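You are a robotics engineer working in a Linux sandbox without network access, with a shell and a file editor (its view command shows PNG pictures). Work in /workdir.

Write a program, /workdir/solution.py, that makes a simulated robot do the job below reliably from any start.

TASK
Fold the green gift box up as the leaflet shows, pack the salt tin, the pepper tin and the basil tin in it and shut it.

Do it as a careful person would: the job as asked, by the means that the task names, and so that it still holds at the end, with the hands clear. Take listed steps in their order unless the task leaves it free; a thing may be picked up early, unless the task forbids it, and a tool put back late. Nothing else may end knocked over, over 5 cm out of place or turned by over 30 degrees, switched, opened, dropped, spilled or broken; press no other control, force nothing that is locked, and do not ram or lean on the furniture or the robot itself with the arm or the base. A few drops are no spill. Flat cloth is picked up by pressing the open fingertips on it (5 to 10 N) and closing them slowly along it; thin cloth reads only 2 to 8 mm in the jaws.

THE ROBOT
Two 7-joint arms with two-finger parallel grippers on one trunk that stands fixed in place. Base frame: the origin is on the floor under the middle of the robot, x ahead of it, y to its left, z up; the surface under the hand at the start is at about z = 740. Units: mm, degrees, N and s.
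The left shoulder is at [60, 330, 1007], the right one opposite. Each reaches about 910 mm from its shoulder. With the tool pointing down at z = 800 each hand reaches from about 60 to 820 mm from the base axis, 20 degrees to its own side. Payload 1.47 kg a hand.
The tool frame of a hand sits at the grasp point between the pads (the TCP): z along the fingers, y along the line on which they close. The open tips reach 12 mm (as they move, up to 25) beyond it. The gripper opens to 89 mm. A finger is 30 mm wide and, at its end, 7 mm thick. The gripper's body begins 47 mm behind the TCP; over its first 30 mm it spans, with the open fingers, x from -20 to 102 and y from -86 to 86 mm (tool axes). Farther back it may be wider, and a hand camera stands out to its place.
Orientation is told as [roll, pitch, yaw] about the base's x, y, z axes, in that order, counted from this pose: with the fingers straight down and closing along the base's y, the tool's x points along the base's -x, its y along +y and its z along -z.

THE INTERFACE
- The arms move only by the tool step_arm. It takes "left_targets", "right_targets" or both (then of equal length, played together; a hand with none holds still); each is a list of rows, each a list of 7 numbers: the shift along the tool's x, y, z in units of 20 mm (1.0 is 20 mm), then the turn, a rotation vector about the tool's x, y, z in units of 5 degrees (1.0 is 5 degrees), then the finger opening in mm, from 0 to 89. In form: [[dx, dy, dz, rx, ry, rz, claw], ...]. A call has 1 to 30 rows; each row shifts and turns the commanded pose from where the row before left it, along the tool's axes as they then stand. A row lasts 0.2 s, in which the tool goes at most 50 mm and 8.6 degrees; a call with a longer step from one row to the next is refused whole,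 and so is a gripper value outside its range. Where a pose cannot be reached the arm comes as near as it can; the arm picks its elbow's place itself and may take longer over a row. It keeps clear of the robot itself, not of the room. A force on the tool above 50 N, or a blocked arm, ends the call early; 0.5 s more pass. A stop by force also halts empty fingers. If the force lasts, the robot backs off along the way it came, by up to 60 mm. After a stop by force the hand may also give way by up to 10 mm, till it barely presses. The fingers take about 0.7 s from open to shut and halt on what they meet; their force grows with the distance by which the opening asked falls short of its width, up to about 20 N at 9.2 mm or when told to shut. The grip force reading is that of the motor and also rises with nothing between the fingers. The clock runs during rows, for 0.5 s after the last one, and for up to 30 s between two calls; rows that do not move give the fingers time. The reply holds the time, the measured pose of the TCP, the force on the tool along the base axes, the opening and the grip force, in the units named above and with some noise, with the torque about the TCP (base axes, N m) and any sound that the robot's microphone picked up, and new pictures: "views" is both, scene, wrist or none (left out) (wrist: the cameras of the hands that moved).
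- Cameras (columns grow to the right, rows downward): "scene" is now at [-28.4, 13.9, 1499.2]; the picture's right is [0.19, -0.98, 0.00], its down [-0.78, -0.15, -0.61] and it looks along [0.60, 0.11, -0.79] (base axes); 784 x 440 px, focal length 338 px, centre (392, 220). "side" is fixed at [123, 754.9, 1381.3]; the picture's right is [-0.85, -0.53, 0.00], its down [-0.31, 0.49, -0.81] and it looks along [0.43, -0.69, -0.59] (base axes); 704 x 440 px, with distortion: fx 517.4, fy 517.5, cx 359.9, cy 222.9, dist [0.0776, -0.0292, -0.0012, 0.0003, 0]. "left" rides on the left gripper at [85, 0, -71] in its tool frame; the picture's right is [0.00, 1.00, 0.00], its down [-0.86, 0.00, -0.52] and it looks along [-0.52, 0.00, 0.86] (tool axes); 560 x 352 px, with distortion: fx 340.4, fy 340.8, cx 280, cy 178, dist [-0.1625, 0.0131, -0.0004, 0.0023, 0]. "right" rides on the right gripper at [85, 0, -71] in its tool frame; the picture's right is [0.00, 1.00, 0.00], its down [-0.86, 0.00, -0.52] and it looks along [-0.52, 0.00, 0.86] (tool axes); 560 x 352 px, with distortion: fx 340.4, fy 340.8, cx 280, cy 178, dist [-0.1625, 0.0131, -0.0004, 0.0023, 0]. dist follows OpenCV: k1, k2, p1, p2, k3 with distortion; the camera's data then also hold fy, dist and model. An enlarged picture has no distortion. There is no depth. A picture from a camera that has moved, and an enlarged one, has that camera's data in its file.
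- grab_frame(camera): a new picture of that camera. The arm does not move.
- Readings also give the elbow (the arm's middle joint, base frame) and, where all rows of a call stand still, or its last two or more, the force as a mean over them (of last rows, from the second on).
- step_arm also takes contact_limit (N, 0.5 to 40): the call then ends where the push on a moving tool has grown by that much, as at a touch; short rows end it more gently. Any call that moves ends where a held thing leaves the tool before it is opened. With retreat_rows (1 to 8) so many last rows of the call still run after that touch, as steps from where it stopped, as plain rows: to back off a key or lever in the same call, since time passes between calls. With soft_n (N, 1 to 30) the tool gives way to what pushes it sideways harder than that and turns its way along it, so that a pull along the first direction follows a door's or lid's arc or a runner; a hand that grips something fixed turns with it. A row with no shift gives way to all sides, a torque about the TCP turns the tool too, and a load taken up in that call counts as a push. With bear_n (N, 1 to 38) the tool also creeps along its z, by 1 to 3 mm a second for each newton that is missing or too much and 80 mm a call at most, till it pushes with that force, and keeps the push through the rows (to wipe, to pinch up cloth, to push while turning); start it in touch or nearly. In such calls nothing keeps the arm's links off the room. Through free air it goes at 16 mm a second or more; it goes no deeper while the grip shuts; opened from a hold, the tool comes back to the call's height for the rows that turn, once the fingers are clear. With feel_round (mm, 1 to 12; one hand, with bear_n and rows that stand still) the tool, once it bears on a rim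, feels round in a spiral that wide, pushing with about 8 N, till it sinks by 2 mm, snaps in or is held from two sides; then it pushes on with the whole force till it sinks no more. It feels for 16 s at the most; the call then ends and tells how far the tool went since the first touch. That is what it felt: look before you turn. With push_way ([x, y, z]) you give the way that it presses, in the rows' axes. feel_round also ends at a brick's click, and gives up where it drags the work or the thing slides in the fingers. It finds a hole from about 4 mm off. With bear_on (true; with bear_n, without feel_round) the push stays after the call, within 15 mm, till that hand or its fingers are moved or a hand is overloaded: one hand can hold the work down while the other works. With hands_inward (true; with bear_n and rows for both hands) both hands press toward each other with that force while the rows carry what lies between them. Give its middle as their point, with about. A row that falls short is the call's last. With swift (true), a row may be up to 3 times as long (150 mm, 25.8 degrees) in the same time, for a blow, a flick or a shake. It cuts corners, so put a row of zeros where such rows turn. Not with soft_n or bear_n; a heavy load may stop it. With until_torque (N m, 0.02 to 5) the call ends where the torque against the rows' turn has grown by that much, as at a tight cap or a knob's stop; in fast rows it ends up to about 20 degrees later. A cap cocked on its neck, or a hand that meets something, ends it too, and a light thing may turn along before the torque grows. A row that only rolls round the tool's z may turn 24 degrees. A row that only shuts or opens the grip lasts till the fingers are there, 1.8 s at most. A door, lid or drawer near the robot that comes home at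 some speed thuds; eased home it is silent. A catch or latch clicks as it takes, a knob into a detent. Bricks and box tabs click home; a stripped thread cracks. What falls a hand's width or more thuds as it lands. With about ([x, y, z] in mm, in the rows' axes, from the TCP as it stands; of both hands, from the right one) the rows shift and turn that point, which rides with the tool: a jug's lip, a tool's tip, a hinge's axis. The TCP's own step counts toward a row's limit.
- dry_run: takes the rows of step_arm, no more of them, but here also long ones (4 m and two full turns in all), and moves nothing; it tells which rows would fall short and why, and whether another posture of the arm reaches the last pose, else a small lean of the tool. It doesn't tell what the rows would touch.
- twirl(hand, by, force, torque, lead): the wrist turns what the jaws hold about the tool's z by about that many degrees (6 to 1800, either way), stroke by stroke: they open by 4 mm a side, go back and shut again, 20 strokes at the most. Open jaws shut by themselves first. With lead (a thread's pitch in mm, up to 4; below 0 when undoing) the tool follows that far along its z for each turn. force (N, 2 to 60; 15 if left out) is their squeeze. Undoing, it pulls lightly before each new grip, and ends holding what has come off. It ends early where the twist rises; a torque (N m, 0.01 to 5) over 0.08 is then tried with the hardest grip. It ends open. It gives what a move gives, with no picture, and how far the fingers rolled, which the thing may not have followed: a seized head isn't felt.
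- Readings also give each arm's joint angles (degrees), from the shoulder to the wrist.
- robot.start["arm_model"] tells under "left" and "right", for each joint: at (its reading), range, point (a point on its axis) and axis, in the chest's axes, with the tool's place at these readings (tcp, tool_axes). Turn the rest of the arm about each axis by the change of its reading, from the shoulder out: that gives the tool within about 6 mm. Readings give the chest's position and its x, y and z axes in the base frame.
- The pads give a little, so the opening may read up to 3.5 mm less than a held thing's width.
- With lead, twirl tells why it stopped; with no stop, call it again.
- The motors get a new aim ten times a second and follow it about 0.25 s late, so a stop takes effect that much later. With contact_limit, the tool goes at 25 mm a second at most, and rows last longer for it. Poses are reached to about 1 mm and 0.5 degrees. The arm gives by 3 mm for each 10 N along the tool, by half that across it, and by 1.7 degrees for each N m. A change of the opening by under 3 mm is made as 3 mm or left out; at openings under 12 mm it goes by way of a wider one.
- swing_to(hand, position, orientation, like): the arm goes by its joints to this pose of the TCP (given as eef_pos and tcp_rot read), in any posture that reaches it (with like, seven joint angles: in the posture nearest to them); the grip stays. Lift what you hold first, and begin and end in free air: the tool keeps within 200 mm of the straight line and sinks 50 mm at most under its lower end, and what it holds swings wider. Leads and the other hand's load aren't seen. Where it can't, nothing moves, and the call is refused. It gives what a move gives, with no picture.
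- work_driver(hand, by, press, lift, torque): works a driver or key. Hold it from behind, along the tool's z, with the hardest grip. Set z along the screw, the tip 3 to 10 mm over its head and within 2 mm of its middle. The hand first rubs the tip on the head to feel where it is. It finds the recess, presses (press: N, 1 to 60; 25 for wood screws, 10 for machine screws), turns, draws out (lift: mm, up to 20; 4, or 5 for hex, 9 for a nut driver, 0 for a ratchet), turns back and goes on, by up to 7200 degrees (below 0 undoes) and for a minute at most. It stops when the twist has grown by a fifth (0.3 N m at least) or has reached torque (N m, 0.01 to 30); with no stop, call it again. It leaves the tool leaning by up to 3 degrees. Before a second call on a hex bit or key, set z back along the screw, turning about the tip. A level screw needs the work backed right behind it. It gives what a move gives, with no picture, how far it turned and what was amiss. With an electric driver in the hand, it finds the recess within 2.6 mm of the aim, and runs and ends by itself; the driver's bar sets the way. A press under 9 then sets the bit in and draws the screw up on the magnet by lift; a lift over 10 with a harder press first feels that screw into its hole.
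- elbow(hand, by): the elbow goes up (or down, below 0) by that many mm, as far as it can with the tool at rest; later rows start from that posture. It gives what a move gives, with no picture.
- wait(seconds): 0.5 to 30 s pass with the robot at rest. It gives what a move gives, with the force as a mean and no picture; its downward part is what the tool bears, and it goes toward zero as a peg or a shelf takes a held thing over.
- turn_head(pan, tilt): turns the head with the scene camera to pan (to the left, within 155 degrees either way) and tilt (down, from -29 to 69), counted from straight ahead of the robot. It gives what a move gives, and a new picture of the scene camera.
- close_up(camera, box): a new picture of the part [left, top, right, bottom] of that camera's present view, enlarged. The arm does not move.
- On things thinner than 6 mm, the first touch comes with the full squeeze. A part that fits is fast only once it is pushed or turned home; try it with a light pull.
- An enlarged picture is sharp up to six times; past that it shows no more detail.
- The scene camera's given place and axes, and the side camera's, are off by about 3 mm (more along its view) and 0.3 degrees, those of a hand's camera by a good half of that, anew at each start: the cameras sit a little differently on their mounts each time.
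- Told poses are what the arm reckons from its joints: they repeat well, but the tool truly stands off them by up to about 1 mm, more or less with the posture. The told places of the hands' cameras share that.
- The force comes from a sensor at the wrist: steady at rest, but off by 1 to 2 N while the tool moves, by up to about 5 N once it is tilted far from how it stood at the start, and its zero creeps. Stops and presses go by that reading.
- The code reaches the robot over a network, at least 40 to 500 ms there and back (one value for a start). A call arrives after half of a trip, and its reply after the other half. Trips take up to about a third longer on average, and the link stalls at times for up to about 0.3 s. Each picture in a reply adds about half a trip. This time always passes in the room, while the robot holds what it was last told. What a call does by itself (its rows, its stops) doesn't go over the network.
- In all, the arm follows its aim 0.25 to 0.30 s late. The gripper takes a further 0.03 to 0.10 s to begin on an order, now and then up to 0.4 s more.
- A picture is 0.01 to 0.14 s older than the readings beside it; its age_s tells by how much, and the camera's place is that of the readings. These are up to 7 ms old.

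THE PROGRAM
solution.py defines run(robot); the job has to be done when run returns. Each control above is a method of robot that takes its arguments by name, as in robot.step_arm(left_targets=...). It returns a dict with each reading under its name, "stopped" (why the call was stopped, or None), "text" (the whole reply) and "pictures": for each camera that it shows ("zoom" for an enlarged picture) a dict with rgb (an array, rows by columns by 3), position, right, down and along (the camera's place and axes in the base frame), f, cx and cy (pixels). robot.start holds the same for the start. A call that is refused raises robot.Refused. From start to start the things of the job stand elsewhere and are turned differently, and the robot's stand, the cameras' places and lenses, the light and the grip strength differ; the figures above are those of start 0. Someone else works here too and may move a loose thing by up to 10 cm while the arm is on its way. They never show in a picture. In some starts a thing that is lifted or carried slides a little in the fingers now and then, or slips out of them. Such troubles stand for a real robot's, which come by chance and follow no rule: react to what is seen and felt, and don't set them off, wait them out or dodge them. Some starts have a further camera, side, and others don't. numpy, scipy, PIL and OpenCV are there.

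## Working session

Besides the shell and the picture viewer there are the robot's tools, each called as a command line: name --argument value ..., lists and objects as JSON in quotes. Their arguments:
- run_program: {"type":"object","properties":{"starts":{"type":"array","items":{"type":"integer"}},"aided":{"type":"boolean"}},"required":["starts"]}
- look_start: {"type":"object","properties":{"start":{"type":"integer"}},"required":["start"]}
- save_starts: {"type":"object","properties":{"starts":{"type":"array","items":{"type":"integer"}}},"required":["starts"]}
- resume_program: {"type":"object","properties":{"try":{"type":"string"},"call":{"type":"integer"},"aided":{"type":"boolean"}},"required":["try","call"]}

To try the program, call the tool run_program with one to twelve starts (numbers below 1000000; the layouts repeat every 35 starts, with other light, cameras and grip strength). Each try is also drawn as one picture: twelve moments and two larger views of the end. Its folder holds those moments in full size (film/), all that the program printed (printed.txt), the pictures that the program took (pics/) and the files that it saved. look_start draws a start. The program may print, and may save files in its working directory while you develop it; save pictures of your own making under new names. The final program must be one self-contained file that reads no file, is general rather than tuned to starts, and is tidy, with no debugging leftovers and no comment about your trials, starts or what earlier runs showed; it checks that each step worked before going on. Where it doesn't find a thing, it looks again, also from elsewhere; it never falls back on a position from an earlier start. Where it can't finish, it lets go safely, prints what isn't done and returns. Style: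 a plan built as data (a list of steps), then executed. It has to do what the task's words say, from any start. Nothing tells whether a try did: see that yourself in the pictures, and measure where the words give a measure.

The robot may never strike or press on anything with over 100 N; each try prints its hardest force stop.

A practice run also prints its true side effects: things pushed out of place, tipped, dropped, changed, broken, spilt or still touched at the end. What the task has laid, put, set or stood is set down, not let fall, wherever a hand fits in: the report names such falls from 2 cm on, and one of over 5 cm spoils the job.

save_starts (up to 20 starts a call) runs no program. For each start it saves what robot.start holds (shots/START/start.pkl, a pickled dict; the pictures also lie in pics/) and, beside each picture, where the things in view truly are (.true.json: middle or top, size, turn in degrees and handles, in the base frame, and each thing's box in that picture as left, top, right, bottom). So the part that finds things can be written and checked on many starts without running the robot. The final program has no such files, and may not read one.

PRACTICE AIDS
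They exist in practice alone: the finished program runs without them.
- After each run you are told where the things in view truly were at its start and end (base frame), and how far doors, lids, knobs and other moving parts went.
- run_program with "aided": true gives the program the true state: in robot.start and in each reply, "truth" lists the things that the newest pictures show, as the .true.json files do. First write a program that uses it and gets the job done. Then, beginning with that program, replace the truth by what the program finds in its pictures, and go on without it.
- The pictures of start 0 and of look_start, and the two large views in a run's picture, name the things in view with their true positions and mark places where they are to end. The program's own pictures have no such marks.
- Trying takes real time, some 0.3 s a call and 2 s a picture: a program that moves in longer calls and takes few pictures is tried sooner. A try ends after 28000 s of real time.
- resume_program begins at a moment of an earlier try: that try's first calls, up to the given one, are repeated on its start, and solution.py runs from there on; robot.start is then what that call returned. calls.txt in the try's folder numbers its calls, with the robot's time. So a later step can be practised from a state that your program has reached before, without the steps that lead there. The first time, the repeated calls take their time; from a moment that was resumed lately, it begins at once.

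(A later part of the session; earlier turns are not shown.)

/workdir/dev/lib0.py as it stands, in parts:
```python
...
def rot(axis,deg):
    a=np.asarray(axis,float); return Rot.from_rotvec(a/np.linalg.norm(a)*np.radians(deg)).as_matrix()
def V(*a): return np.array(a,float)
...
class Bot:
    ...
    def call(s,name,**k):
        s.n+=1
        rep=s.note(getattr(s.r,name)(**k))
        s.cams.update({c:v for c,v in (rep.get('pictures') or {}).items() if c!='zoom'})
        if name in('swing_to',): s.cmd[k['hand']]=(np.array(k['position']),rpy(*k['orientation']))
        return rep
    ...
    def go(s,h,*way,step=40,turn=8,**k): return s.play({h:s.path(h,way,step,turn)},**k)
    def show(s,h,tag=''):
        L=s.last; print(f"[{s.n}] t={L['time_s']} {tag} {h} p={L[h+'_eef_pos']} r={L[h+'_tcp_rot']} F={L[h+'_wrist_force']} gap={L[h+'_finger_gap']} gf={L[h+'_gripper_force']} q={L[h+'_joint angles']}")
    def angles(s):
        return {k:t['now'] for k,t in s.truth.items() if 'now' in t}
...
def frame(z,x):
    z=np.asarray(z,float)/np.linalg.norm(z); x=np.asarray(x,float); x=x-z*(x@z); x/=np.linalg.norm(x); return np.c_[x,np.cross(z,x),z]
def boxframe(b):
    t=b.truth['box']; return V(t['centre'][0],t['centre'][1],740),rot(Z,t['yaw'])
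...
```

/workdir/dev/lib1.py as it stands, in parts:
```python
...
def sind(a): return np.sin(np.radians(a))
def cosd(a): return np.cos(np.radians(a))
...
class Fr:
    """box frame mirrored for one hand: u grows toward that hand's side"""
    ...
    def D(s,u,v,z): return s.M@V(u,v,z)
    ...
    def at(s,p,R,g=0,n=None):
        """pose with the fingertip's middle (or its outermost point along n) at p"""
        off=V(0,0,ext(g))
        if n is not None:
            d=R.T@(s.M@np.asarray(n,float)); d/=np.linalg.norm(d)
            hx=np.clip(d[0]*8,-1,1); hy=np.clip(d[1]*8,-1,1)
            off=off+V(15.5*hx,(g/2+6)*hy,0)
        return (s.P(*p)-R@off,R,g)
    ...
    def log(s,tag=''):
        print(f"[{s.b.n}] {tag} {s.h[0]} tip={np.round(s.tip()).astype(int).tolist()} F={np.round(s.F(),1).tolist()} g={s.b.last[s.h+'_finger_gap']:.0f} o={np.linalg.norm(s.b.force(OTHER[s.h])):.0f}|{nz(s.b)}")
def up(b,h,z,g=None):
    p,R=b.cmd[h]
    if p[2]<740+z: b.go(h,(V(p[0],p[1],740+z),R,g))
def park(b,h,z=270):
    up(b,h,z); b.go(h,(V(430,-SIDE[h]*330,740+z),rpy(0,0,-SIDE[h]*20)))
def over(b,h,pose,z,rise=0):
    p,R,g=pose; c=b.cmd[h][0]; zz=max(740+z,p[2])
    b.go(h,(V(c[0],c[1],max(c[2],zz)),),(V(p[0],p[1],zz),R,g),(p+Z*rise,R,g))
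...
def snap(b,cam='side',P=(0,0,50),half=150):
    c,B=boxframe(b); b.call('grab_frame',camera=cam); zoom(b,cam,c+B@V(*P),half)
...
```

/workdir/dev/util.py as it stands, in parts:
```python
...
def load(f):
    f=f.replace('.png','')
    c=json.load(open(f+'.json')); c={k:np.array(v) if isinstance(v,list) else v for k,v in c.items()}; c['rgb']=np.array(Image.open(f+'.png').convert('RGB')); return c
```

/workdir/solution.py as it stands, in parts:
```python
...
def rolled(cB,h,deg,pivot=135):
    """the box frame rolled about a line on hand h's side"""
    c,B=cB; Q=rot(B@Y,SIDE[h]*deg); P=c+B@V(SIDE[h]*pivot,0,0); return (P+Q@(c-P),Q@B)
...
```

resume_program --try "028_start2" --call 34 --aided true

```text
start 2: the program crashed; ended at 70 s after 3 calls; force stops 1, the hardest at 66 N; side effects: none; picture: runs/029_start2/film.png
truly, at the start (base frame, mm): green gift box middle [588.0, 30.0, 741.0], turned -173.0 degrees; salt tin middle [536.0, 240.0, 749.0], turned -74.0 degrees; green gift box inside top [589.0, 26.0, 743.0], turned -173.0 degrees; pepper tin middle [542.0, -304.0, 749.0], turned 0.0 degrees; basil tin middle [553.0, -385.0, 749.0], turned 28.0 degrees; green gift box right lid wing middle [509.0, -151.0, 741.0], turned to 0.0 degrees (shut 90.0, open 0.0); green gift box right front ear middle [470.0, 100.0, 741.0], turned to -0.0 degrees (shut 90.0, open 0.0); green gift box right back ear middle [490.0, -67.0, 741.0], turned to 0.0 degrees (shut 90.0, open 0.0); green gift box right outer wall middle [469.0, 15.0, 741.0], turned to -0.0 degrees (shut 90.0, open 0.0); green gift box right wall top middle [434.0, 11.0, 741.0], turned to 0.0 degrees (shut 90.0, open 0.0); green gift box front wall middle [578.0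, 114.0, 741.0], turned to 0.0 degrees (shut 90.0, open 0.0); green gift box right inner wall middle [400.0, 7.0, 741.0], turned to 0.0 degrees (shut 90.0, open 0.0); green gift box lid middle [609.0, -139.0, 741.0], turned to -0.0 degrees (shut 90.0, open 0.0); green gift box tuck flap middle [619.0, -218.0, 741.0], turned to -0.0 degrees (shut 90.0, open 0.0); green gift box back wall middle [599.0, -55.0, 741.0], turned to -0.0 degrees (shut 90.0, open 0.0); green gift box left front ear middle [686.0, 126.0, 741.0], turned to -0.0 degrees (shut 90.0, open 0.0)
truly, at the end (base frame, mm): green gift box middle [442.0, -2.0, 742.0], turned -90.0 degrees; salt tin middle [482.0, 259.0, 749.0], turned -143.0 degrees; green gift box inside top [446.0, -2.0, 743.0], turned -90.0 degrees; pepper tin middle [542.0, -304.0, 749.0], turned 0.0 degrees; basil tin middle [553.0, -385.0, 749.0], turned 28.0 degrees; green gift box right front ear middle [358.0, -111.0, 746.0], turned to 0.0 degrees (shut 90.0, open 0.0); green gift box front wall middle [357.0, -3.0, 747.0], turned to 9.4 degrees (shut 90.0, open 0.0); green gift box left front ear middle [358.0, 106.0, 746.0], turned to 0.1 degrees (shut 90.0, open 0.0); green gift box right outer wall middle [442.0, -122.0, 742.0], turned to -0.0 degrees (shut 90.0, open 0.0); green gift box right wall top middle [442.0, -157.0, 742.0], turned to 0.0 degrees (shut 90.0, open 0.0); green gift box left outer wall middle [441.0, 118.0, 742.0], turned to 0.1 degrees (shut 90.0, open 0.0); green gift box right inner wall middle [442.0, -191.0, 742.0], turned to 0.0 degrees (shut 90.0, open 0.0); green gift box left wall top middle [441.0, 153.0, 742.0], turned to 0.0 degrees (shut 90.0, open 0.0); green gift box left inner wall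 middle [441.0, 187.0, 742.0], turned to 0.0 degrees (shut 90.0, open 0.0); green gift box right back ear middle [526.0, -111.0, 742.0], turned to 0.0 degrees (shut 90.0, open 0.0); green gift box back wall middle [527.0, -2.0, 742.0], turned to -0.0 degrees (shut 90.0, open 0.0)
truly, parts that move: green gift box right lid wing turns from 90 (shut) to 0 (open) degrees: 0 at the start, 0 to 0 on the way, 0 at the end; green gift box right front ear turns from 90 (shut) to 0 (open) degrees: -0 at the start, -0 to -0 on the way, 0 at the end; green gift box right back ear turns from 90 (shut) to 0 (open) degrees: 0 at the start, 0 to 0 on the way, 0 at the end; green gift box right outer wall turns from 90 (shut) to 0 (open) degrees: -0 at the start, -0 to -0 on the way, -0 at the end; green gift box right wall top turns from 90 (shut) to 0 (open) degrees: 0 at the start, 0 to 0 on the way, 0 at the end; green gift box front wall turns from 90 (shut) to 0 (open) degrees: 0 at the start, 0 to 27.2 on the way, 9.4 at the end; green gift box right inner wall turns from 90 (shut) to 0 (open) degrees: 0 at the start, 0 to 0 on the way, 0 at the end; green gift box lid turns from 90 (shut) to 0 (open) degrees: -0 at the start, -0 to -0 on the way, -0 at the end
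   SHORT ['left hand (row 13: the arm would meet the other arm; short by 4.0 mm and 2.0 degrees)']
Traceback (most recent call last):
  File "solution.py", line 309, in run
    back(b)
    ~~~~^^^
  File "solution.py", line 177, in back
    grasp_front(b,o,W)
    ~~~~~~~~~~~^^^^^^^
  File "solution.py", line 169, in grasp_front
    over(b,o,front_grip(g,W,r=85,gap=40),130); b.go(o,front_grip(g,W,gap=40),step=20)
                                               ~~~~^^^^^^^^^^^^^^^^^^^^^^^^^^^^^^^^^^
  File "solution.py", line 65, in go
    def go(s,h,*way,step=40,turn=8,**k): return s.play({h:s.path(h,way,step,turn)},**k)
                                                ~~~~~~^^^^^^^^^^^^^^^^^^^^^^^^^^^^^^^^^
  File "solution.py", line 60, in play
    if rep['stopped'] and 'as much as was asked' not in rep['stopped']: raise RuntimeError(rep['stopped'])
                                                                        ^^^^^^^^^^^^^^^^^^^^^^^^^^^^^^^^^^
RuntimeError: stopped in row 4 (right hand): the force on the tool passed its limit at 66 N (the readings are from after the stop) (hand on the other arm); the commanded pose is now the measured one
```

resume_program --try "028_start2" --call 43 --aided true

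```text
start 2: the program ran to its end; ended at 165 s after 28 calls; force stops 0; side effects: none; picture: runs/030_start2/film.png
truly, at the start (base frame, mm): green gift box middle [588.0, 30.0, 741.0], turned -173.0 degrees; salt tin middle [536.0, 240.0, 749.0], turned -74.0 degrees; green gift box inside top [589.0, 26.0, 743.0], turned -173.0 degrees; pepper tin middle [542.0, -304.0, 749.0], turned 0.0 degrees; basil tin middle [553.0, -385.0, 749.0], turned 28.0 degrees; green gift box right lid wing middle [509.0, -151.0, 741.0], turned to 0.0 degrees (shut 90.0, open 0.0); green gift box right front ear middle [470.0, 100.0, 741.0], turned to -0.0 degrees (shut 90.0, open 0.0); green gift box right back ear middle [490.0, -67.0, 741.0], turned to 0.0 degrees (shut 90.0, open 0.0); green gift box right outer wall middle [469.0, 15.0, 741.0], turned to -0.0 degrees (shut 90.0, open 0.0); green gift box right wall top middle [434.0, 11.0, 741.0], turned to 0.0 degrees (shut 90.0, open 0.0); green gift box front wall middle [578.0, 114.0, 741.0], turned to 0.0 degrees (shut 90.0, open 0.0); green gift box right inner wall middle [400.0, 7.0, 741.0], turned to 0.0 degrees (shut 90.0, open 0.0); green gift box lid middle [609.0, -139.0, 741.0], turned to -0.0 degrees (shut 90.0, open 0.0); green gift box tuck flap middle [619.0, -218.0, 741.0], turned to -0.0 degrees (shut 90.0, open 0.0); green gift box back wall middle [599.0, -55.0, 741.0], turned to -0.0 degrees (shut 90.0, open 0.0); green gift box left front ear middle [686.0, 126.0, 741.0], turned to -0.0 degrees (shut 90.0, open 0.0)
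truly, at the end (base frame, mm): green gift box middle [480.0, 4.0, 741.0], turned -90.0 degrees; salt tin middle [485.0, 263.0, 749.0], turned -142.0 degrees; green gift box inside top [484.0, 4.0, 743.0], turned -90.0 degrees; pepper tin middle [542.0, -304.0, 749.0], turned 0.0 degrees; basil tin middle [553.0, -385.0, 749.0], turned 28.0 degrees; green gift box right lid wing middle [563.0, -96.0, 853.0], turned to -0.3 degrees (shut 90.0, open 0.0); green gift box right back ear middle [543.0, -105.0, 770.0], turned to -0.6 degrees (shut 90.0, open 0.0); green gift box right inner wall middle [479.0, -185.0, 742.0], turned to -0.0 degrees (shut 90.0, open 0.0); green gift box right wall top middle [479.0, -151.0, 742.0], turned to -0.0 degrees (shut 90.0, open 0.0); green gift box left front ear middle [416.0, 113.0, 770.0], turned to -8.7 degrees (shut 90.0, open 0.0); green gift box right outer wall middle [479.0, -116.0, 742.0], turned to 0.0 degrees (shut 90.0, open 0.0); green gift box left inner wall middle [481.0, 193.0, 743.0], turned to 0.9 degrees (shut 90.0, open 0.0); green gift box left wall top middle [481.0, 159.0, 742.0], turned to 0.8 degrees (shut 90.0, open 0.0); green gift box right front ear middle [416.0, -104.0, 770.0], turned to -8.0 degrees (shut 90.0, open 0.0); green gift box left outer wall middle [481.0, 124.0, 742.0], turned to 0.3 degrees (shut 90.0, open 0.0); green gift box lid middle [563.0, 4.0, 853.0], turned to 8.0 degrees (shut 90.0, open 0.0)
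truly, parts that move: green gift box right lid wing turns from 90 (shut) to 0 (open) degrees: 0 at the start, -3.1 to 3.9 on the way, -0.3 at the end; green gift box right front ear turns from 90 (shut) to 0 (open) degrees: -0 at the start, -21.9 to -0 on the way, -8 at the end; green gift box right back ear turns from 90 (shut) to 0 (open) degrees: 0 at the start, -0.6 to 0 on the way, -0.6 at the end; green gift box right outer wall turns from 90 (shut) to 0 (open) degrees: -0 at the start, -0 to 2.6 on the way, 0 at the end; green gift box right wall top turns from 90 (shut) to 0 (open) degrees: 0 at the start, 0 to 0 on the way, -0 at the end; green gift box front wall turns from 90 (shut) to 0 (open) degrees: 0 at the start, 0 to 145.1 on the way, 77.5 at the end; green gift box right inner wall turns from 90 (shut) to 0 (open) degrees: 0 at the start, 0 to 0 on the way, -0 at the end; green gift box lid turns from 90 (shut) to 0 (open) degrees: -0 at the start, -3.6 to 32.6 on the way, 8 at the end
[4] grasp l tip=[46, -60, 33] F=[-0.1, -0.2, 0.0] g=3 o=0|fw=79 lfe=-8 rfe=-8 @430,-2,-91,0
[7] rolled l tip=[72, -60, 71] F=[-0.1, 0.3, 0.3] g=3 o=1|fw=78 lfe=-9 liw=8 low=10 lwt=9 rfe=-8 @491,17,-90,28
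[660.0, -73.0, 850.0] [658. -75. 853.]
[9] wing r tip=[89, 171, 3] F=[0.1, -1.3, 0.2] g=3 o=1|fw=79 lfe=-10 liw=7 low=11 lwt=8 rfe=-8 @491,17,-90,28
[10] (28, 16, 10) r tip=[42, 164, 144] F=[-0.3, -0.3, 0.1] g=3 o=1|bw=8 fw=83 lfe=-10 liw=7 low=11 lwt=8 l=13 rfe=-8 @490,18,-90,28
[11] (0, 51, 10) r tip=[93, 126, 103] F=[2.3, 8.0, 3.8] g=3 o=9|bw=16 fw=92 lfe=-9 liw=7 low=2 l=33 rfe=-8 @484,-1,-91,13
[12] (0, 99, 10) r tip=[90, 27, 118] F=[1.7, 1.9, 1.0] g=3 o=5|bw=94 fw=81 lfe=-9 liw=7 l=14 rfe=-8 @487,0,-91,2
[14] alone r tip=[88, 26, 119] F=[0.2, -0.3, 0.8] g=3 o=1|bw=87 fw=79 lfe=-9 l=20 rfe=-8 @477,2,-90,2
[15] top 135 r tip=[87, -39, 83] F=[1.1, -2.2, 4.8] g=3 o=1|bw=126 fw=78 lfe=-9 l=19 rfe=-8 @477,2,-89,0
[17] open r tip=[89, 74, 119] F=[0.5, -0.7, 0.4] g=60 o=0|bw=61 fw=78 lfe=-9 l=12 rfe=-8 @468,3,-93,0
[19] top 135 r tip=[87, -39, 84] F=[-0.1, -1.7, 5.5] g=3 o=0|bw=133 fw=78 lfe=-9 l=13 rfe=-8 rlw=2 @490,1,-88,0
[20] dwell r tip=[87, -39, 83] F=[0.1, -2.3, 5.7] g=3 o=0|bw=133 fw=78 lfe=-9 l=12 rfe=-8 rlw=2 @490,1,-88,0
[22] open r tip=[89, 74, 119] F=[0.3, -0.6, 0.3] g=60 o=0|bw=77 fw=78 lfe=-9 l=7 rfe=-8 @491,-1,-87,0
[24] top 140 r tip=[87, -45, 74] F=[-0.0, -1.9, 4.1] g=3 o=0|bw=135 fw=78 lfe=-9 l=16 rfe=-8 @483,2,-90,0
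[25] dwell r tip=[88, -45, 74] F=[0.3, -1.8, 3.3] g=3 o=0|bw=135 fw=78 lfe=-9 l=16 rfe=-8 @483,2,-90,0
[27] open r tip=[89, 74, 118] F=[0.7, -0.7, 0.4] g=60 o=0|bw=72 fw=78 lfe=-9 l=8 rfe=-8 @480,4,-90,0
[28] off r tip=[175, 74, 118] F=[0.3, -0.8, 0.2] g=60 o=0|bw=72 fw=78 lfe=-9 l=8 rfe=-8 @480,4,-90,0
```

```bash
cd /workdir; cat > dev/s_ears.py <<'EOF'
def fix_grip(g,W=90,r=34,gap=0):
    e=V(0,-cosd(W),sind(W)); n=V(0,sind(W),cosd(W))
    z=-(e*cosd(30)+X*sind(30)); R=frame(g.D(*z),g.D(-1,0,0))
    p=V(35,-54,1.3)+e*34+(r-34)*-z
    return g.at(p,R,gap)
def fixture(b,o,cB=None):
    g=Fr(b,o,cB); W=min(90,b.angles()['front wall']+4)
    over(b,o,fix_grip(g,W,r=95,gap=36),140); b.go(o,fix_grip(g,W,gap=36),step=20)
    b.go(o,fix_grip(g,W),(None,),(None,)); b.go(o,fix_grip(g,90)); g.log('fix')
def unfix(b,o,cB):
    g=Fr(b,o,cB); b.go(o,fix_grip(g,gap=30),(None,),(None,)); b.go(o,fix_grip(g,r=110,gap=30))
def ear(b,h,cB,sv,W,tops=(160,)):
    f=Fr(b,h,cB); e=V(0,sv*cosd(W),sind(W)); n=V(0,-sv*sind(W),cosd(W))
    def A(a):
        d=X*cosd(a)+n*sind(a); m=-X*sind(a)+n*cosd(a)
        if sv<0: R=f.R(90,8,np.interp(a,[0,90,130],[-12,0,8])); r=36
        else: R=f.R(0,np.interp(a,[20,110],[48,30]),np.interp(a,[0,60,130],[15,0,-12])); r=34
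        p=V(85,sv*54,1.3)+e*20+d*r-m*1.3; p[2]=20
        return f.at(p,R,n=m)
    s=A(-20)
    if sv<0: over(b,h,s,130)
    else:
        over(b,h,(s[0]+f.D(70,0,50),s[1],0),150); b.go(h,s)
    lo=-10
    for top in tops:
        b.go(h,*[A(a) for a in np.r_[np.arange(lo,top,15),top,top]],step=10); f.log(f'top {top}')
        lo=75
        b.go(h,*[A(a) for a in np.r_[np.arange(top,lo,-20),lo]],step=15); f.log()
    b.go(h,(b.cmd[h][0]+f.D(30,0,0),),(b.cmd[h][0]+f.D(80,0,90),))
EOF
cat > dev/s_side.py <<'EOF'
def side(b,h,cB):
    o=OTHER[h]; f=Fr(b,h,cB); H=V(88.3,0,1.3)
    def finger(P,n,lean,gap):
        """the upper finger's leading tip corner at P"""
        R=f.R(0,lean,0); up=V(-cosd(lean),0,sind(lean))
        off=gap/2+(6.5 if up@n>0 else 0)
        return f.at(P-up*off,R,gap)
    def lift(a,d=27):
        e=V(cosd(a),0,sind(a)); n=V(-sind(a),0,cosd(a))
        if a<45: return finger(H+e*131-n*1.3-V(sind(45),0,cosd(45))*d,n,45,0)
        return finger(H+e*(131-d)-n*1.3,n,np.interp(a,[45,80],[45,60]),0)
    def vee(phi,r=35):
        a2=90+phi/2; a3=90+phi
        e=V(cosd(a3),0,sind(a3)); n=V(-sind(a3),0,cosd(a3))
        P=H+Z*63+V(cosd(a2),0,sind(a2))*6.9+e*r-n*1.3
        lean=min(60,90-phi/2)
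        gap=(89.6-P[0])/cosd(lean) if phi>=60 else 70
        return finger(P,n,lean,gap)
    s=lift(15); over(b,h,(s[0]+f.D(50,0,0),s[1],0),140)
    tilt=lambda dd: b.go(o,*[fix_grip(Fr(b,o,rolled(cB,o,d,89))) for d in dd])
    tilt((3,6,9,12)); f.log('tilt')
    b.go(h,s,step=15); tilt((8,4,0)); f.log('under')
    b.go(h,*[lift(a) for a in range(20,51,5)]); f.log()
    b.go(h,*[lift(a) for a in range(55,91,5)]); f.log()
    for pp in ((0,0,0,10,20,30),(40,50,60),(70,80,90),(100,110,120),(130,140,150),(156,162,168),(172,176,180)):
        b.go(h,*[vee(p) for p in pp],step=10); f.log(str(pp[-1]))
    snap(b,'side',(0,0,50),120)
    b.go(h,(None,None,0),(None,),(None,)); f.log('pinch')
    b.go(h,(None,None,30),(None,),(None,)); f.log('open')
    b.go(h,(b.cmd[h][0]+Z*80,)); b.go(h,(b.cmd[h][0]+f.D(150,0,0),)); f.log('off')
EOF
cat > dev/e15.py <<'EOF'
def run(robot):
    b=Bot(robot); b.call('grab_frame',camera='scene'); cB=boxframe(b); W=b.angles().get('back wall',72)
    for h in ('right','left'):
        o=OTHER[h]
        fixture(b,o,cB); ear(b,h,cB,1,W,(160,160)); ear(b,h,cB,-1,90,(160,160))
        if h=='right': unfix(b,o,cB); park(b,o,170)
    snap(b,'side',(0,0,50),150)
EOF
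cat dev/lib0.py dev/lib1.py dev/s_*.py dev/e15.py > solution.py; tail -1 runs/030_start2/calls.txt
```

```text
71 164.4 s step_arm
```

resume_program --try "030_start2" --call 71 --aided true

```text
start 2: the program crashed; ended at 165 s after 1 calls; force stops 0; side effects: none; picture: runs/031_start2/film.png
truly, at the start (base frame, mm): green gift box middle [588.0, 30.0, 741.0], turned -173.0 degrees; salt tin middle [536.0, 240.0, 749.0], turned -74.0 degrees; green gift box inside top [589.0, 26.0, 743.0], turned -173.0 degrees; pepper tin middle [542.0, -304.0, 749.0], turned 0.0 degrees; basil tin middle [553.0, -385.0, 749.0], turned 28.0 degrees; green gift box right lid wing middle [509.0, -151.0, 741.0], turned to 0.0 degrees (shut 90.0, open 0.0); green gift box right front ear middle [470.0, 100.0, 741.0], turned to -0.0 degrees (shut 90.0, open 0.0); green gift box right back ear middle [490.0, -67.0, 741.0], turned to 0.0 degrees (shut 90.0, open 0.0); green gift box right outer wall middle [469.0, 15.0, 741.0], turned to -0.0 degrees (shut 90.0, open 0.0); green gift box right wall top middle [434.0, 11.0, 741.0], turned to 0.0 degrees (shut 90.0, open 0.0); green gift box front wall middle [578.0, 114.0, 741.0], turned to 0.0 degrees (shut 90.0, open 0.0); green gift box right inner wall middle [400.0, 7.0, 741.0], turned to 0.0 degrees (shut 90.0, open 0.0); green gift box lid middle [609.0, -139.0, 741.0], turned to -0.0 degrees (shut 90.0, open 0.0); green gift box tuck flap middle [619.0, -218.0, 741.0], turned to -0.0 degrees (shut 90.0, open 0.0); green gift box back wall middle [599.0, -55.0, 741.0], turned to -0.0 degrees (shut 90.0, open 0.0); green gift box left front ear middle [686.0, 126.0, 741.0], turned to -0.0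 degrees (shut 90.0, open 0.0)
truly, at the end (base frame, mm): green gift box middle [480.0, 4.0, 741.0], turned -90.0 degrees; salt tin middle [485.0, 263.0, 749.0], turned -142.0 degrees; green gift box inside top [484.0, 4.0, 743.0], turned -90.0 degrees; pepper tin middle [542.0, -304.0, 749.0], turned 0.0 degrees; basil tin middle [553.0, -385.0, 749.0], turned 28.0 degrees; green gift box right lid wing middle [563.0, -96.0, 853.0], turned to -0.3 degrees (shut 90.0, open 0.0); green gift box right back ear middle [543.0, -105.0, 770.0], turned to -0.6 degrees (shut 90.0, open 0.0); green gift box right inner wall middle [479.0, -185.0, 742.0], turned to -0.0 degrees (shut 90.0, open 0.0); green gift box right wall top middle [479.0, -151.0, 742.0], turned to -0.0 degrees (shut 90.0, open 0.0); green gift box left front ear middle [416.0, 113.0, 770.0], turned to -8.7 degrees (shut 90.0, open 0.0); green gift box right outer wall middle [479.0, -116.0, 742.0], turned to 0.0 degrees (shut 90.0, open 0.0); green gift box left inner wall middle [481.0, 193.0, 743.0], turned to 0.9 degrees (shut 90.0, open 0.0); green gift box left wall top middle [481.0, 159.0, 742.0], turned to 0.8 degrees (shut 90.0, open 0.0); green gift box right front ear middle [416.0, -104.0, 770.0], turned to -8.0 degrees (shut 90.0, open 0.0); green gift box left outer wall middle [481.0, 124.0, 742.0], turned to 0.3 degrees (shut 90.0, open 0.0); green gift box lid middle [563.0, 4.0, 853.0], turned to 8.0 degrees (shut 90.0, open 0.0)
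truly, parts that move: green gift box right lid wing turns from 90 (shut) to 0 (open) degrees: 0 at the start, -3.1 to 3.9 on the way, -0.3 at the end; green gift box right front ear turns from 90 (shut) to 0 (open) degrees: -0 at the start, -8 to -0 on the way, -8 at the end; green gift box right back ear turns from 90 (shut) to 0 (open) degrees: 0 at the start, -0.6 to 0 on the way, -0.6 at the end; green gift box right outer wall turns from 90 (shut) to 0 (open) degrees: -0 at the start, -0 to 2.6 on the way, 0 at the end; green gift box right wall top turns from 90 (shut) to 0 (open) degrees: 0 at the start, 0 to 0 on the way, -0 at the end; green gift box front wall turns from 90 (shut) to 0 (open) degrees: 0 at the start, 0 to 92.2 on the way, 77.5 at the end; green gift box right inner wall turns from 90 (shut) to 0 (open) degrees: 0 at the start, 0 to 0 on the way, -0 at the end; green gift box lid turns from 90 (shut) to 0 (open) degrees: -0 at the start, -3.6 to 32.6 on the way, 8 at the end
Traceback (most recent call last):
  File "solution.py", line 353, in run
    fixture(b,o,cB); ear(b,h,cB,1,W,(160,160)); ear(b,h,cB,-1,90,(160,160))
    ~~~~~~~^^^^^^^^
  File "solution.py", line 208, in fixture
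    g=Fr(b,o,cB); W=min(90,b.angles()['front wall']+4)
                           ~~~~~~~~~~^^^^^^^^^^^^^^
KeyError: 'front wall'
```

```bash
cd /workdir; sed -i "s/W=min(90,b.angles()\['front wall'\]+4)/W=min(90,b.angles().get('front wall',78)+4)/" dev/s_ears.py; cat dev/lib0.py dev/lib1.py dev/s_*.py dev/e15.py > solution.py
```

```text
(no output)
```

resume_program --try "030_start2" --call 71 --aided true

```text
start 2: the program crashed; ended at 228 s after 30 calls; force stops 0; side effects: gift box front is still touched; picture: runs/032_start2/film.png
truly, at the start (base frame, mm): green gift box middle [588.0, 30.0, 741.0], turned -173.0 degrees; salt tin middle [536.0, 240.0, 749.0], turned -74.0 degrees; green gift box inside top [589.0, 26.0, 743.0], turned -173.0 degrees; pepper tin middle [542.0, -304.0, 749.0], turned 0.0 degrees; basil tin middle [553.0, -385.0, 749.0], turned 28.0 degrees; green gift box right lid wing middle [509.0, -151.0, 741.0], turned to 0.0 degrees (shut 90.0, open 0.0); green gift box right front ear middle [470.0, 100.0, 741.0], turned to -0.0 degrees (shut 90.0, open 0.0); green gift box right back ear middle [490.0, -67.0, 741.0], turned to 0.0 degrees (shut 90.0, open 0.0); green gift box right outer wall middle [469.0, 15.0, 741.0], turned to -0.0 degrees (shut 90.0, open 0.0); green gift box right wall top middle [434.0, 11.0, 741.0], turned to 0.0 degrees (shut 90.0, open 0.0); green gift box front wall middle [578.0, 114.0, 741.0], turned to 0.0 degrees (shut 90.0, open 0.0); green gift box right inner wall middle [400.0, 7.0, 741.0], turned to 0.0 degrees (shut 90.0, open 0.0); green gift box lid middle [609.0, -139.0, 741.0], turned to -0.0 degrees (shut 90.0, open 0.0); green gift box tuck flap middle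 [619.0, -218.0, 741.0], turned to -0.0 degrees (shut 90.0, open 0.0); green gift box back wall middle [599.0, -55.0, 741.0], turned to -0.0 degrees (shut 90.0, open 0.0); green gift box left front ear middle [686.0, 126.0, 741.0], turned to -0.0 degrees (shut 90.0, open 0.0)
truly, at the end (base frame, mm): green gift box middle [480.0, 3.0, 742.0], turned -90.0 degrees; salt tin middle [484.0, 266.0, 749.0], turned -144.0 degrees; green gift box inside top [484.0, 3.0, 744.0], turned -90.0 degrees; basil tin middle [553.0, -385.0, 749.0], turned 28.0 degrees; green gift box right front ear middle [450.0, -83.0, 773.0], turned to 86.3 degrees (shut 90.0, open 0.0); green gift box front wall middle [426.0, 3.0, 774.0], turned to 89.7 degrees (shut 90.0, open 0.0); green gift box right outer wall middle [480.0, -117.0, 742.0], turned to 0.1 degrees (shut 90.0, open 0.0); green gift box right back ear middle [527.0, -83.0, 779.0], turned to 87.1 degrees (shut 90.0, open 0.0); green gift box right wall top middle [480.0, -152.0, 742.0], turned to -0.0 degrees (shut 90.0, open 0.0); green gift box back wall middle [548.0, 3.0, 770.0], turned to 62.8 degrees (shut 90.0, open 0.0); green gift box left inner wall middle [479.0, 192.0, 744.0], turned to 0.8 degrees (shut 90.0, open 0.0); green gift box right lid wing middle [565.0, -89.0, 853.0], turned to 50.0 degrees (shut 90.0, open 0.0); green gift box left front ear middle [422.0, 111.0, 773.0], turned to -8.7 degrees (shut 90.0, open 0.0); green gift box right inner wall middle [480.0, -186.0, 742.0], turned to -0.0 degrees (shut 90.0, open 0.0); green gift box left wall top middle [479.0, 158.0, 743.0], turned to 0.7 degrees (shut 90.0, open 0.0); green gift box lid middle [581.0, 3.0, 847.0], turned to 7.8 degrees (shut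 90.0, open 0.0)
truly, parts that move: green gift box right lid wing turns from 90 (shut) to 0 (open) degrees: 0 at the start, -0.3 to 64.7 on the way, 50 at the end; green gift box right front ear turns from 90 (shut) to 0 (open) degrees: -0 at the start, -8 to 157.9 on the way, 86.3 at the end; green gift box right back ear turns from 90 (shut) to 0 (open) degrees: 0 at the start, -0.6 to 158.1 on the way, 87.1 at the end; green gift box right outer wall turns from 90 (shut) to 0 (open) degrees: -0 at the start, -0 to 0.1 on the way, 0.1 at the end; green gift box right wall top turns from 90 (shut) to 0 (open) degrees: 0 at the start, 0 to 0 on the way, -0 at the end; green gift box front wall turns from 90 (shut) to 0 (open) degrees: 0 at the start, 0 to 89.9 on the way, 89.7 at the end; green gift box right inner wall turns from 90 (shut) to 0 (open) degrees: 0 at the start, 0 to 0 on the way, -0 at the end; green gift box lid turns from 90 (shut) to 0 (open) degrees: -0 at the start, -0 to 8 on the way, 7.8 at the end
=158 rfe=-8 rlw=65 @480,4,-90,0
[9]  r tip=[101, 46, 17] F=[0.5, -0.3, 0.1] g=0 o=0|bw=65 fw=90 lfe=-9 l=8 rbe=85 rfe=-8 rlw=49 @480,4,-90,1
[10] top 160 r tip=[59, 33, 15] F=[0.6, -1.2, 0.1] g=0 o=1|bw=58 fw=90 lfe=-9 l=8 rbe=155 rfe=-8 rlw=50 @480,4,-90,0
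[11]  r tip=[101, 46, 17] F=[0.4, -0.6, 0.0] g=0 o=0|bw=60 fw=90 lfe=-9 l=8 rbe=87 rfe=-8 rlw=50 @480,4,-90,1
[14] top 160 r tip=[69, -34, 17] F=[0.2, 1.5, -0.6] g=0 o=2|bw=61 fw=90 lfe=-9 l=8 rbe=87 rfe=158 rlw=50 @479,3,-91,0
[15]  r tip=[112, -25, 18] F=[-0.0, -0.3, -0.1] g=0 o=0|bw=61 fw=90 lfe=-9 l=8 rbe=87 rfe=82 rlw=50 @480,4,-90,0
[16] top 160 r tip=[68, -33, 17] F=[0.9, 0.8, 0.4] g=0 o=2|bw=62 fw=90 lfe=-9 l=8 rbe=87 rfe=158 rlw=50 @479,3,-91,0
[17]  r tip=[112, -25, 17] F=[0.3, -0.3, -0.3] g=0 o=0|bw=62 fw=90 lfe=-9 l=8 rbe=87 rfe=86 rlw=50 @480,4,-90,0
[26] fix r tip=[36, -54, 36] F=[0.6, -0.4, 0.0] g=3 o=0|bw=63 fw=90 lfe=-9 l=8 rbe=87 rfe=86 rlw=50 @480,3,-90,0
   SHORT ['left hand (row 3: joint 1, 3, 7 at its end (1 is at the shoulder); short by 4.0 mm and 2.0 degrees)']
   SHORT ['left hand (row 1: joint 1, 3, 7 at its end (1 is at the shoulder); short by 20.0 mm and 5.0 degrees)']
   SHORT ['left hand (row 2: joint 1, 3, 7 at its end (1 is at the shoulder); short by 9.0 mm and 3.0 degrees)']
[29] top 160 l tip=[264, 2, 127] F=[0.2, -0.5, 0.1] g=0 o=1|bw=63 fw=90 lfe=-9 l=8 rbe=87 rfe=86 rlw=50 @480,3,-90,1
   SHORT ['left hand (row 2: joint 1, 7 at its end (1 is at the shoulder); short by 7.0 mm and 2.0 degrees)']
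Traceback (most recent call last):
  File "solution.py", line 353, in run
    fixture(b,o,cB); ear(b,h,cB,1,W,(160,160)); ear(b,h,cB,-1,90,(160,160))
                     ~~~^^^^^^^^^^^^^^^^^^^^^^
  File "solution.py", line 229, in ear
    b.go(h,*[A(a) for a in np.r_[np.arange(top,lo,-20),lo]],step=15); f.log()
    ~~~~^^^^^^^^^^^^^^^^^^^^^^^^^^^^^^^^^^^^^^^^^^^^^^^^^^^^^^^^^^^^
  File "solution.py", line 65, in go
    def go(s,h,*way,step=40,turn=8,**k): return s.play({h:s.path(h,way,step,turn)},**k)
                                                ~~~~~~^^^^^^^^^^^^^^^^^^^^^^^^^^^^^^^^^
  File "solution.py", line 59, in play
    if getattr(s,'shorts',0)>3: raise RuntimeError('short')
                                ^^^^^^^^^^^^^^^^^^^^^^^^^^^
RuntimeError: short
```

```bash
cd /workdir; head -8 runs/032_start2/printed.txt; ls runs/032_start2/film; python3 -c "
import pickle
s=pickle.load(open('shots/2/start.pkl','rb'))
for h in('left','right'): print(h,s['arm_model'][h])
"
```

```text
[5] fix l tip=[35, -55, 35] F=[0.4, -0.1, 0.0] g=3 o=1|bw=71 fw=90 lfe=-9 l=8 rfe=-8 @479,3,-90,0
[8] top 160 r tip=[59, 33, 15] F=[0.5, -1.3, 0.7] g=0 o=1|bw=68 fw=90 lfe=-9 l=8 rbe=158 rfe=-8 rlw=65 @480,4,-90,0
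[9]  r tip=[101, 46, 17] F=[0.5, -0.3, 0.1] g=0 o=0|bw=65 fw=90 lfe=-9 l=8 rbe=85 rfe=-8 rlw=49 @480,4,-90,1
[10] top 160 r tip=[59, 33, 15] F=[0.6, -1.2, 0.1] g=0 o=1|bw=58 fw=90 lfe=-9 l=8 rbe=155 rfe=-8 rlw=50 @480,4,-90,0
[11]  r tip=[101, 46, 17] F=[0.4, -0.6, 0.0] g=0 o=0|bw=60 fw=90 lfe=-9 l=8 rbe=87 rfe=-8 rlw=50 @480,4,-90,1
[14] top 160 r tip=[69, -34, 17] F=[0.2, 1.5, -0.6] g=0 o=2|bw=61 fw=90 lfe=-9 l=8 rbe=87 rfe=158 rlw=50 @479,3,-91,0
[15]  r tip=[112, -25, 18] F=[-0.0, -0.3, -0.1] g=0 o=0|bw=61 fw=90 lfe=-9 l=8 rbe=87 rfe=82 rlw=50 @480,4,-90,0
[16] top 160 r tip=[68, -33, 17] F=[0.9, 0.8, 0.4] g=0 o=2|bw=62 fw=90 lfe=-9 l=8 rbe=87 rfe=158 rlw=50 @479,3,-91,0
00_162s.png
01_164s.png
02_164s.png
03_165s.png
04_176s.png
05_187s.png
06_187s.png
07_200s.png
08_211s.png
09_222s.png
10_222s.png
11_228s.png
left {'at': [40.27, -11.58, -13.1, 116.62, -2.7, 74.67, -151.82], 'range': [[-175.0, 175.0], [-116.0, 118.0], [-175.0, 175.0], [-3.0, 181.0], [-175.0, 175.0], [-95.0, 178.0], [-175.0, 175.0]], 'point': [[60.0, 330.0, 0.0], [60.0, 330.0, 0.0], [15.1, 368.0, 287.0], [61.0, 344.7, 297.3], [372.1, 182.5, 281.5], [372.1, 182.5, 281.5], [439.1, 146.6, 184.5]], 'axis': [[0.0, 0.0, -1.0], [0.6464, 0.763, 0.0], [0.1532, -0.1298, -0.9796], [0.4602, 0.8867, -0.0455], [-0.8505, 0.455, 0.2641], [0.4717, 0.8818, 0.0], [-0.0002, 0.0002, 1.0]], 'slides': [False, False, False, False, False, False, False], 'tcp': [439.1, 146.6, 34.7], 'tool_axes': [[-1.0, -0.0006, -0.0002], [-0.0006, 1.0, -0.0002], [0.0002, -0.0002, -1.0]]}
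right {'at': [80.54, -30.25, -48.8, 124.63, -22.87, 77.36, -138.82], 'range': [[-175.0, 175.0], [-116.0, 118.0], [-175.0, 175.0], [-3.0, 181.0], [-175.0, 175.0], [-95.0, 178.0], [-175.0, 175.0]], 'point': [[60.0, -330.0, 0.0], [60.0, -330.0, 0.0], [35.8, -475.6, 253.1], [79.6, -452.6, 270.5], [362.8, -245.0, 265.6], [362.8, -245.0, 265.6], [420.1, -194.9, 168.7]], 'axis': [[0.0, 0.0, 1.0], [-0.9864, 0.1643, 0.0], [-0.0828, -0.4969, 0.8639], [-0.5429, 0.7494, 0.379], [0.7347, 0.6425, -0.2179], [-0.6584, 0.7527, -0.0003], [0.0009, 0.0004, -1.0]], 'slides': [False, False, False, False, False, False, False], 'tcp': [420.2, -194.8, 18.9], 'tool_axes': [[-1.0, 0.0, -0.0009], [0.0, 1.0, 0.0004], [0.0009, 0.0004, -1.0]]}
```

View /workdir/runs/032_start2/film.png

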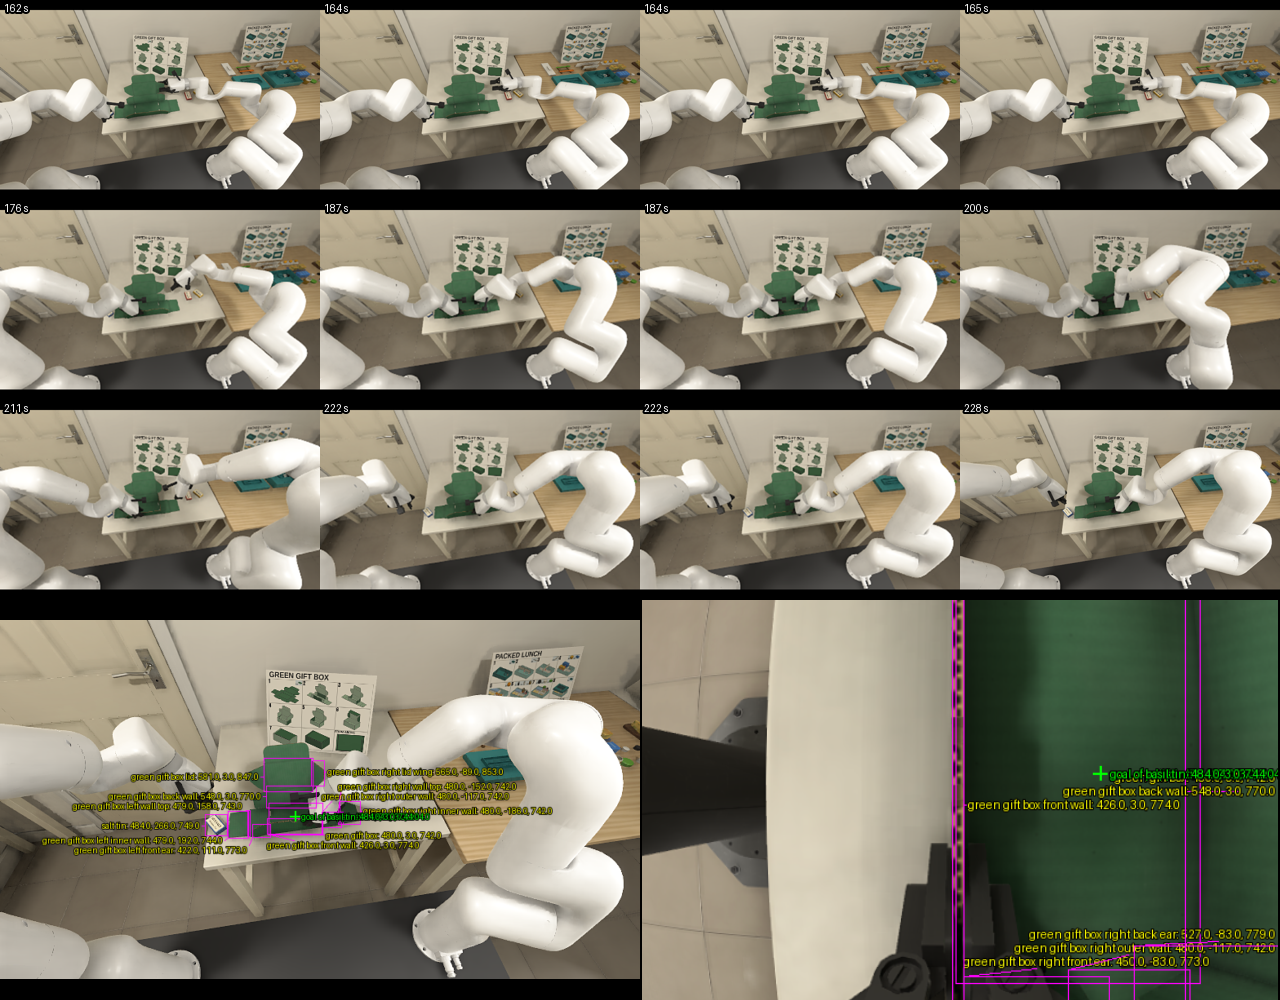

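```bash
cd /workdir; cat > dev/off.py <<'EOF'
import glob
for f in ['lib0','lib1','kin']: exec(open(f'/workdir/dev/{f}.py').read())
for f in sorted(glob.glob('/workdir/dev/s_*.py')): exec(open(f).read())
S=pickle.load(open('/workdir/shots/2/start.pkl','rb'))
K={h:Kin(S['arm_model'][h],S['chest position']) for h in('left','right')}
def sols(h,pose,n=40,seed=0):
    rng=np.random.default_rng(seed); k=K[h]; out=[]
    for i in range(n):
        q0=k.at+rng.normal(size=7)*V(60,30,60,20,60,30,90)
        q,e=k.ik(pose[0],pose[1],np.clip(q0,k.rng[:,0]+5,k.rng[:,1]-5))
        if e<.5: out.append(q)
    return out
def elbow(h,q): return K[h].fk(q)[2][3]
EOF
cat > dev/t3.py <<'EOF'
exec(open('/workdir/dev/off.py').read())
np.set_printoptions(suppress=True,linewidth=200)
cB=(V(480,0,740),rot(Z,-90))
for h in('left','right'):
    f=Fr(None,h,cB); k=K[h]
    print(h)
    for name,pose in (('v0',f.at((85,0,30),f.R(0,0,0))),('o25',f.at((85,0,30),f.R(0,25,0))),('o45',f.at((190,0,15),f.R(0,45,0))),('o60',f.at((90,0,90),f.R(0,60,0))),('o48b15',f.at((120,80,20),f.R(0,48,15)))):
        for j in (0,40,80,120):
            home=V(j,-20,-(j-28),117,0,75,-150)
            q,e=k.ik(pose[0],pose[1],home)
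            print(name,j,np.round(q).astype(int),round(e,1),np.round(elbow(h,q)).astype(int))
EOF
python3 dev/t3.py
```

```text
left
v0 0 [   0   21   30  124  -17   38 -138] 0.0 [ 209  302 1263]
v0 40 [  42   19  -11  125    6   37 -154] 0.0 [ 174  243 1268]
v0 80 [  78   28  -49  123   32   42 -172] 0.0 [ 133  175 1250]
v0 120 [ 162  -28 -130  123  -32   43 -127] 0.0 [ 232  344 1249]
o25 0 [ -30   25   52  135   11   21 -172] 0.0 [ 214  371 1258]
o25 40 [ -30   25   52  135   11   21 -172] 0.2 [ 214  370 1258]
o25 80 [ -16   20   39  134   28   24 -172] 42.2 [ 202  336 1269]
o25 120 [ 139  -33 -119  135  -12   21 -155] 0.0 [ 228  414 1238]
o45 0 [ -74   58   67  137  -18   27 -172] 19.1 [ 180  565 1145]
o45 40 [   4   21   -5  132   66   53 -172] 221.9 [ 213  324 1262]
o45 80 [ 105  -62 -112  137  -26   29 -172] 0.0 [ 175  576 1129]
o45 120 [ 105  -62 -112  137  -26   29 -172] 0.0 [ 175  576 1129]
o60 0 [  -9   17   15  132   75   58 -172] 214.7 [ 195  337 1272]
o60 40 [  42   21  -39  132   85   73 -172] 223.1 [ 189  259 1266]
o60 80 [ 109  -70 -105  139  -17   24 -172] 0.0 [ 198  579 1093]
o60 120 [ 109  -70 -105  139  -17   24 -172] 0.0 [ 198  579 1093]
o48b15 0 [ -49   66   63  109  -12   45 -172] 0.0 [ 276  511 1103]
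o48b15 40 [ -49   66   63  109  -11   45 -172] 2.6 [ 277  509 1106]
o48b15 80 [ 131  -66 -117  109  -12   45 -172] 0.0 [ 276  511 1103]
o48b15 120 [ 131  -66 -117  109  -12   45 -172] 0.0 [ 276  511 1103]
right
v0 0 [   0   21   30  124  -17   38 -138] 0.0 [ 208 -302 1263]
v0 40 [  42   19  -11  125    6   37 -154] 0.0 [ 174 -243 1268]
v0 80 [  78   28  -49  123   32   42 -172] 0.0 [ 134 -175 1250]
v0 120 [ 162  -28 -130  123  -32   43 -127] 0.0 [ 232 -344 1249]
o25 0 [ -30   25   52  135   11   21 -172] 0.0 [ 214 -371 1258]
o25 40 [ -30   25   52  135   11   21 -172] 0.2 [ 214 -370 1258]
o25 80 [ -16   20   39  134   28   24 -172] 42.3 [ 202 -336 1269]
o25 120 [ 139  -33 -119  135  -12   21 -155] 0.0 [ 228 -414 1238]
o45 0 [ -74   58   67  137  -18   28 -172] 18.6 [ 179 -565 1145]
o45 40 [   4   21   -5  132   66   53 -172] 221.9 [ 214 -324 1262]
o45 80 [ 105  -62 -112  137  -26   29 -172] 0.0 [ 175 -576 1128]
o45 120 [ 105  -62 -112  137  -26   29 -172] 0.0 [ 175 -576 1128]
o60 0 [  -9   17   15  132   75   58 -172] 214.7 [ 195 -337 1272]
o60 40 [  42   21  -39  132   85   73 -172] 223.2 [ 189 -259 1266]
o60 80 [ 109  -70 -105  139  -17   24 -172] 0.0 [ 198 -579 1093]
o60 120 [ 109  -70 -105  139  -17   24 -172] 0.0 [ 198 -579 1093]
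o48b15 0 [ -49   66   63  109  -12   45 -172] 0.0 [ 276 -511 1103]
o48b15 40 [ -49   66   63  109  -11   45 -172] 2.6 [ 276 -509 1106]
o48b15 80 [ 131  -66 -117  109  -12   45 -172] 0.0 [ 276 -511 1103]
o48b15 120 [ 131  -66 -117  109  -12   45 -172] 0.0 [ 276 -511 1103]
```

```bash
cd /workdir; cat > dev/e16.py <<'EOF'
def run(robot):
    b=Bot(robot); b.gap['left']=0; b.call('grab_frame',camera='scene'); cB=(V(480,4,740),rot(Z,-90))
    b.show('left'); b.show('right')
    side(b,'right',cB); b.show('right')
    snap(b,'side',(0,0,50),120)
EOF
cat dev/lib0.py dev/lib1.py dev/s_*.py dev/e16.py > solution.py; sed -n 85,95p runs/032_start2/calls.txt
```

```text
85 200.2 s step_arm
86 202.3 s step_arm
87 205.0 s step_arm
88 207.1 s step_arm
89 209.4 s step_arm
90 211.0 s step_arm
91 212.1 s step_arm
92 213.2 s step_arm
93 216.2 s step_arm
94 219.0 s step_arm
95 220.5 s step_arm
```

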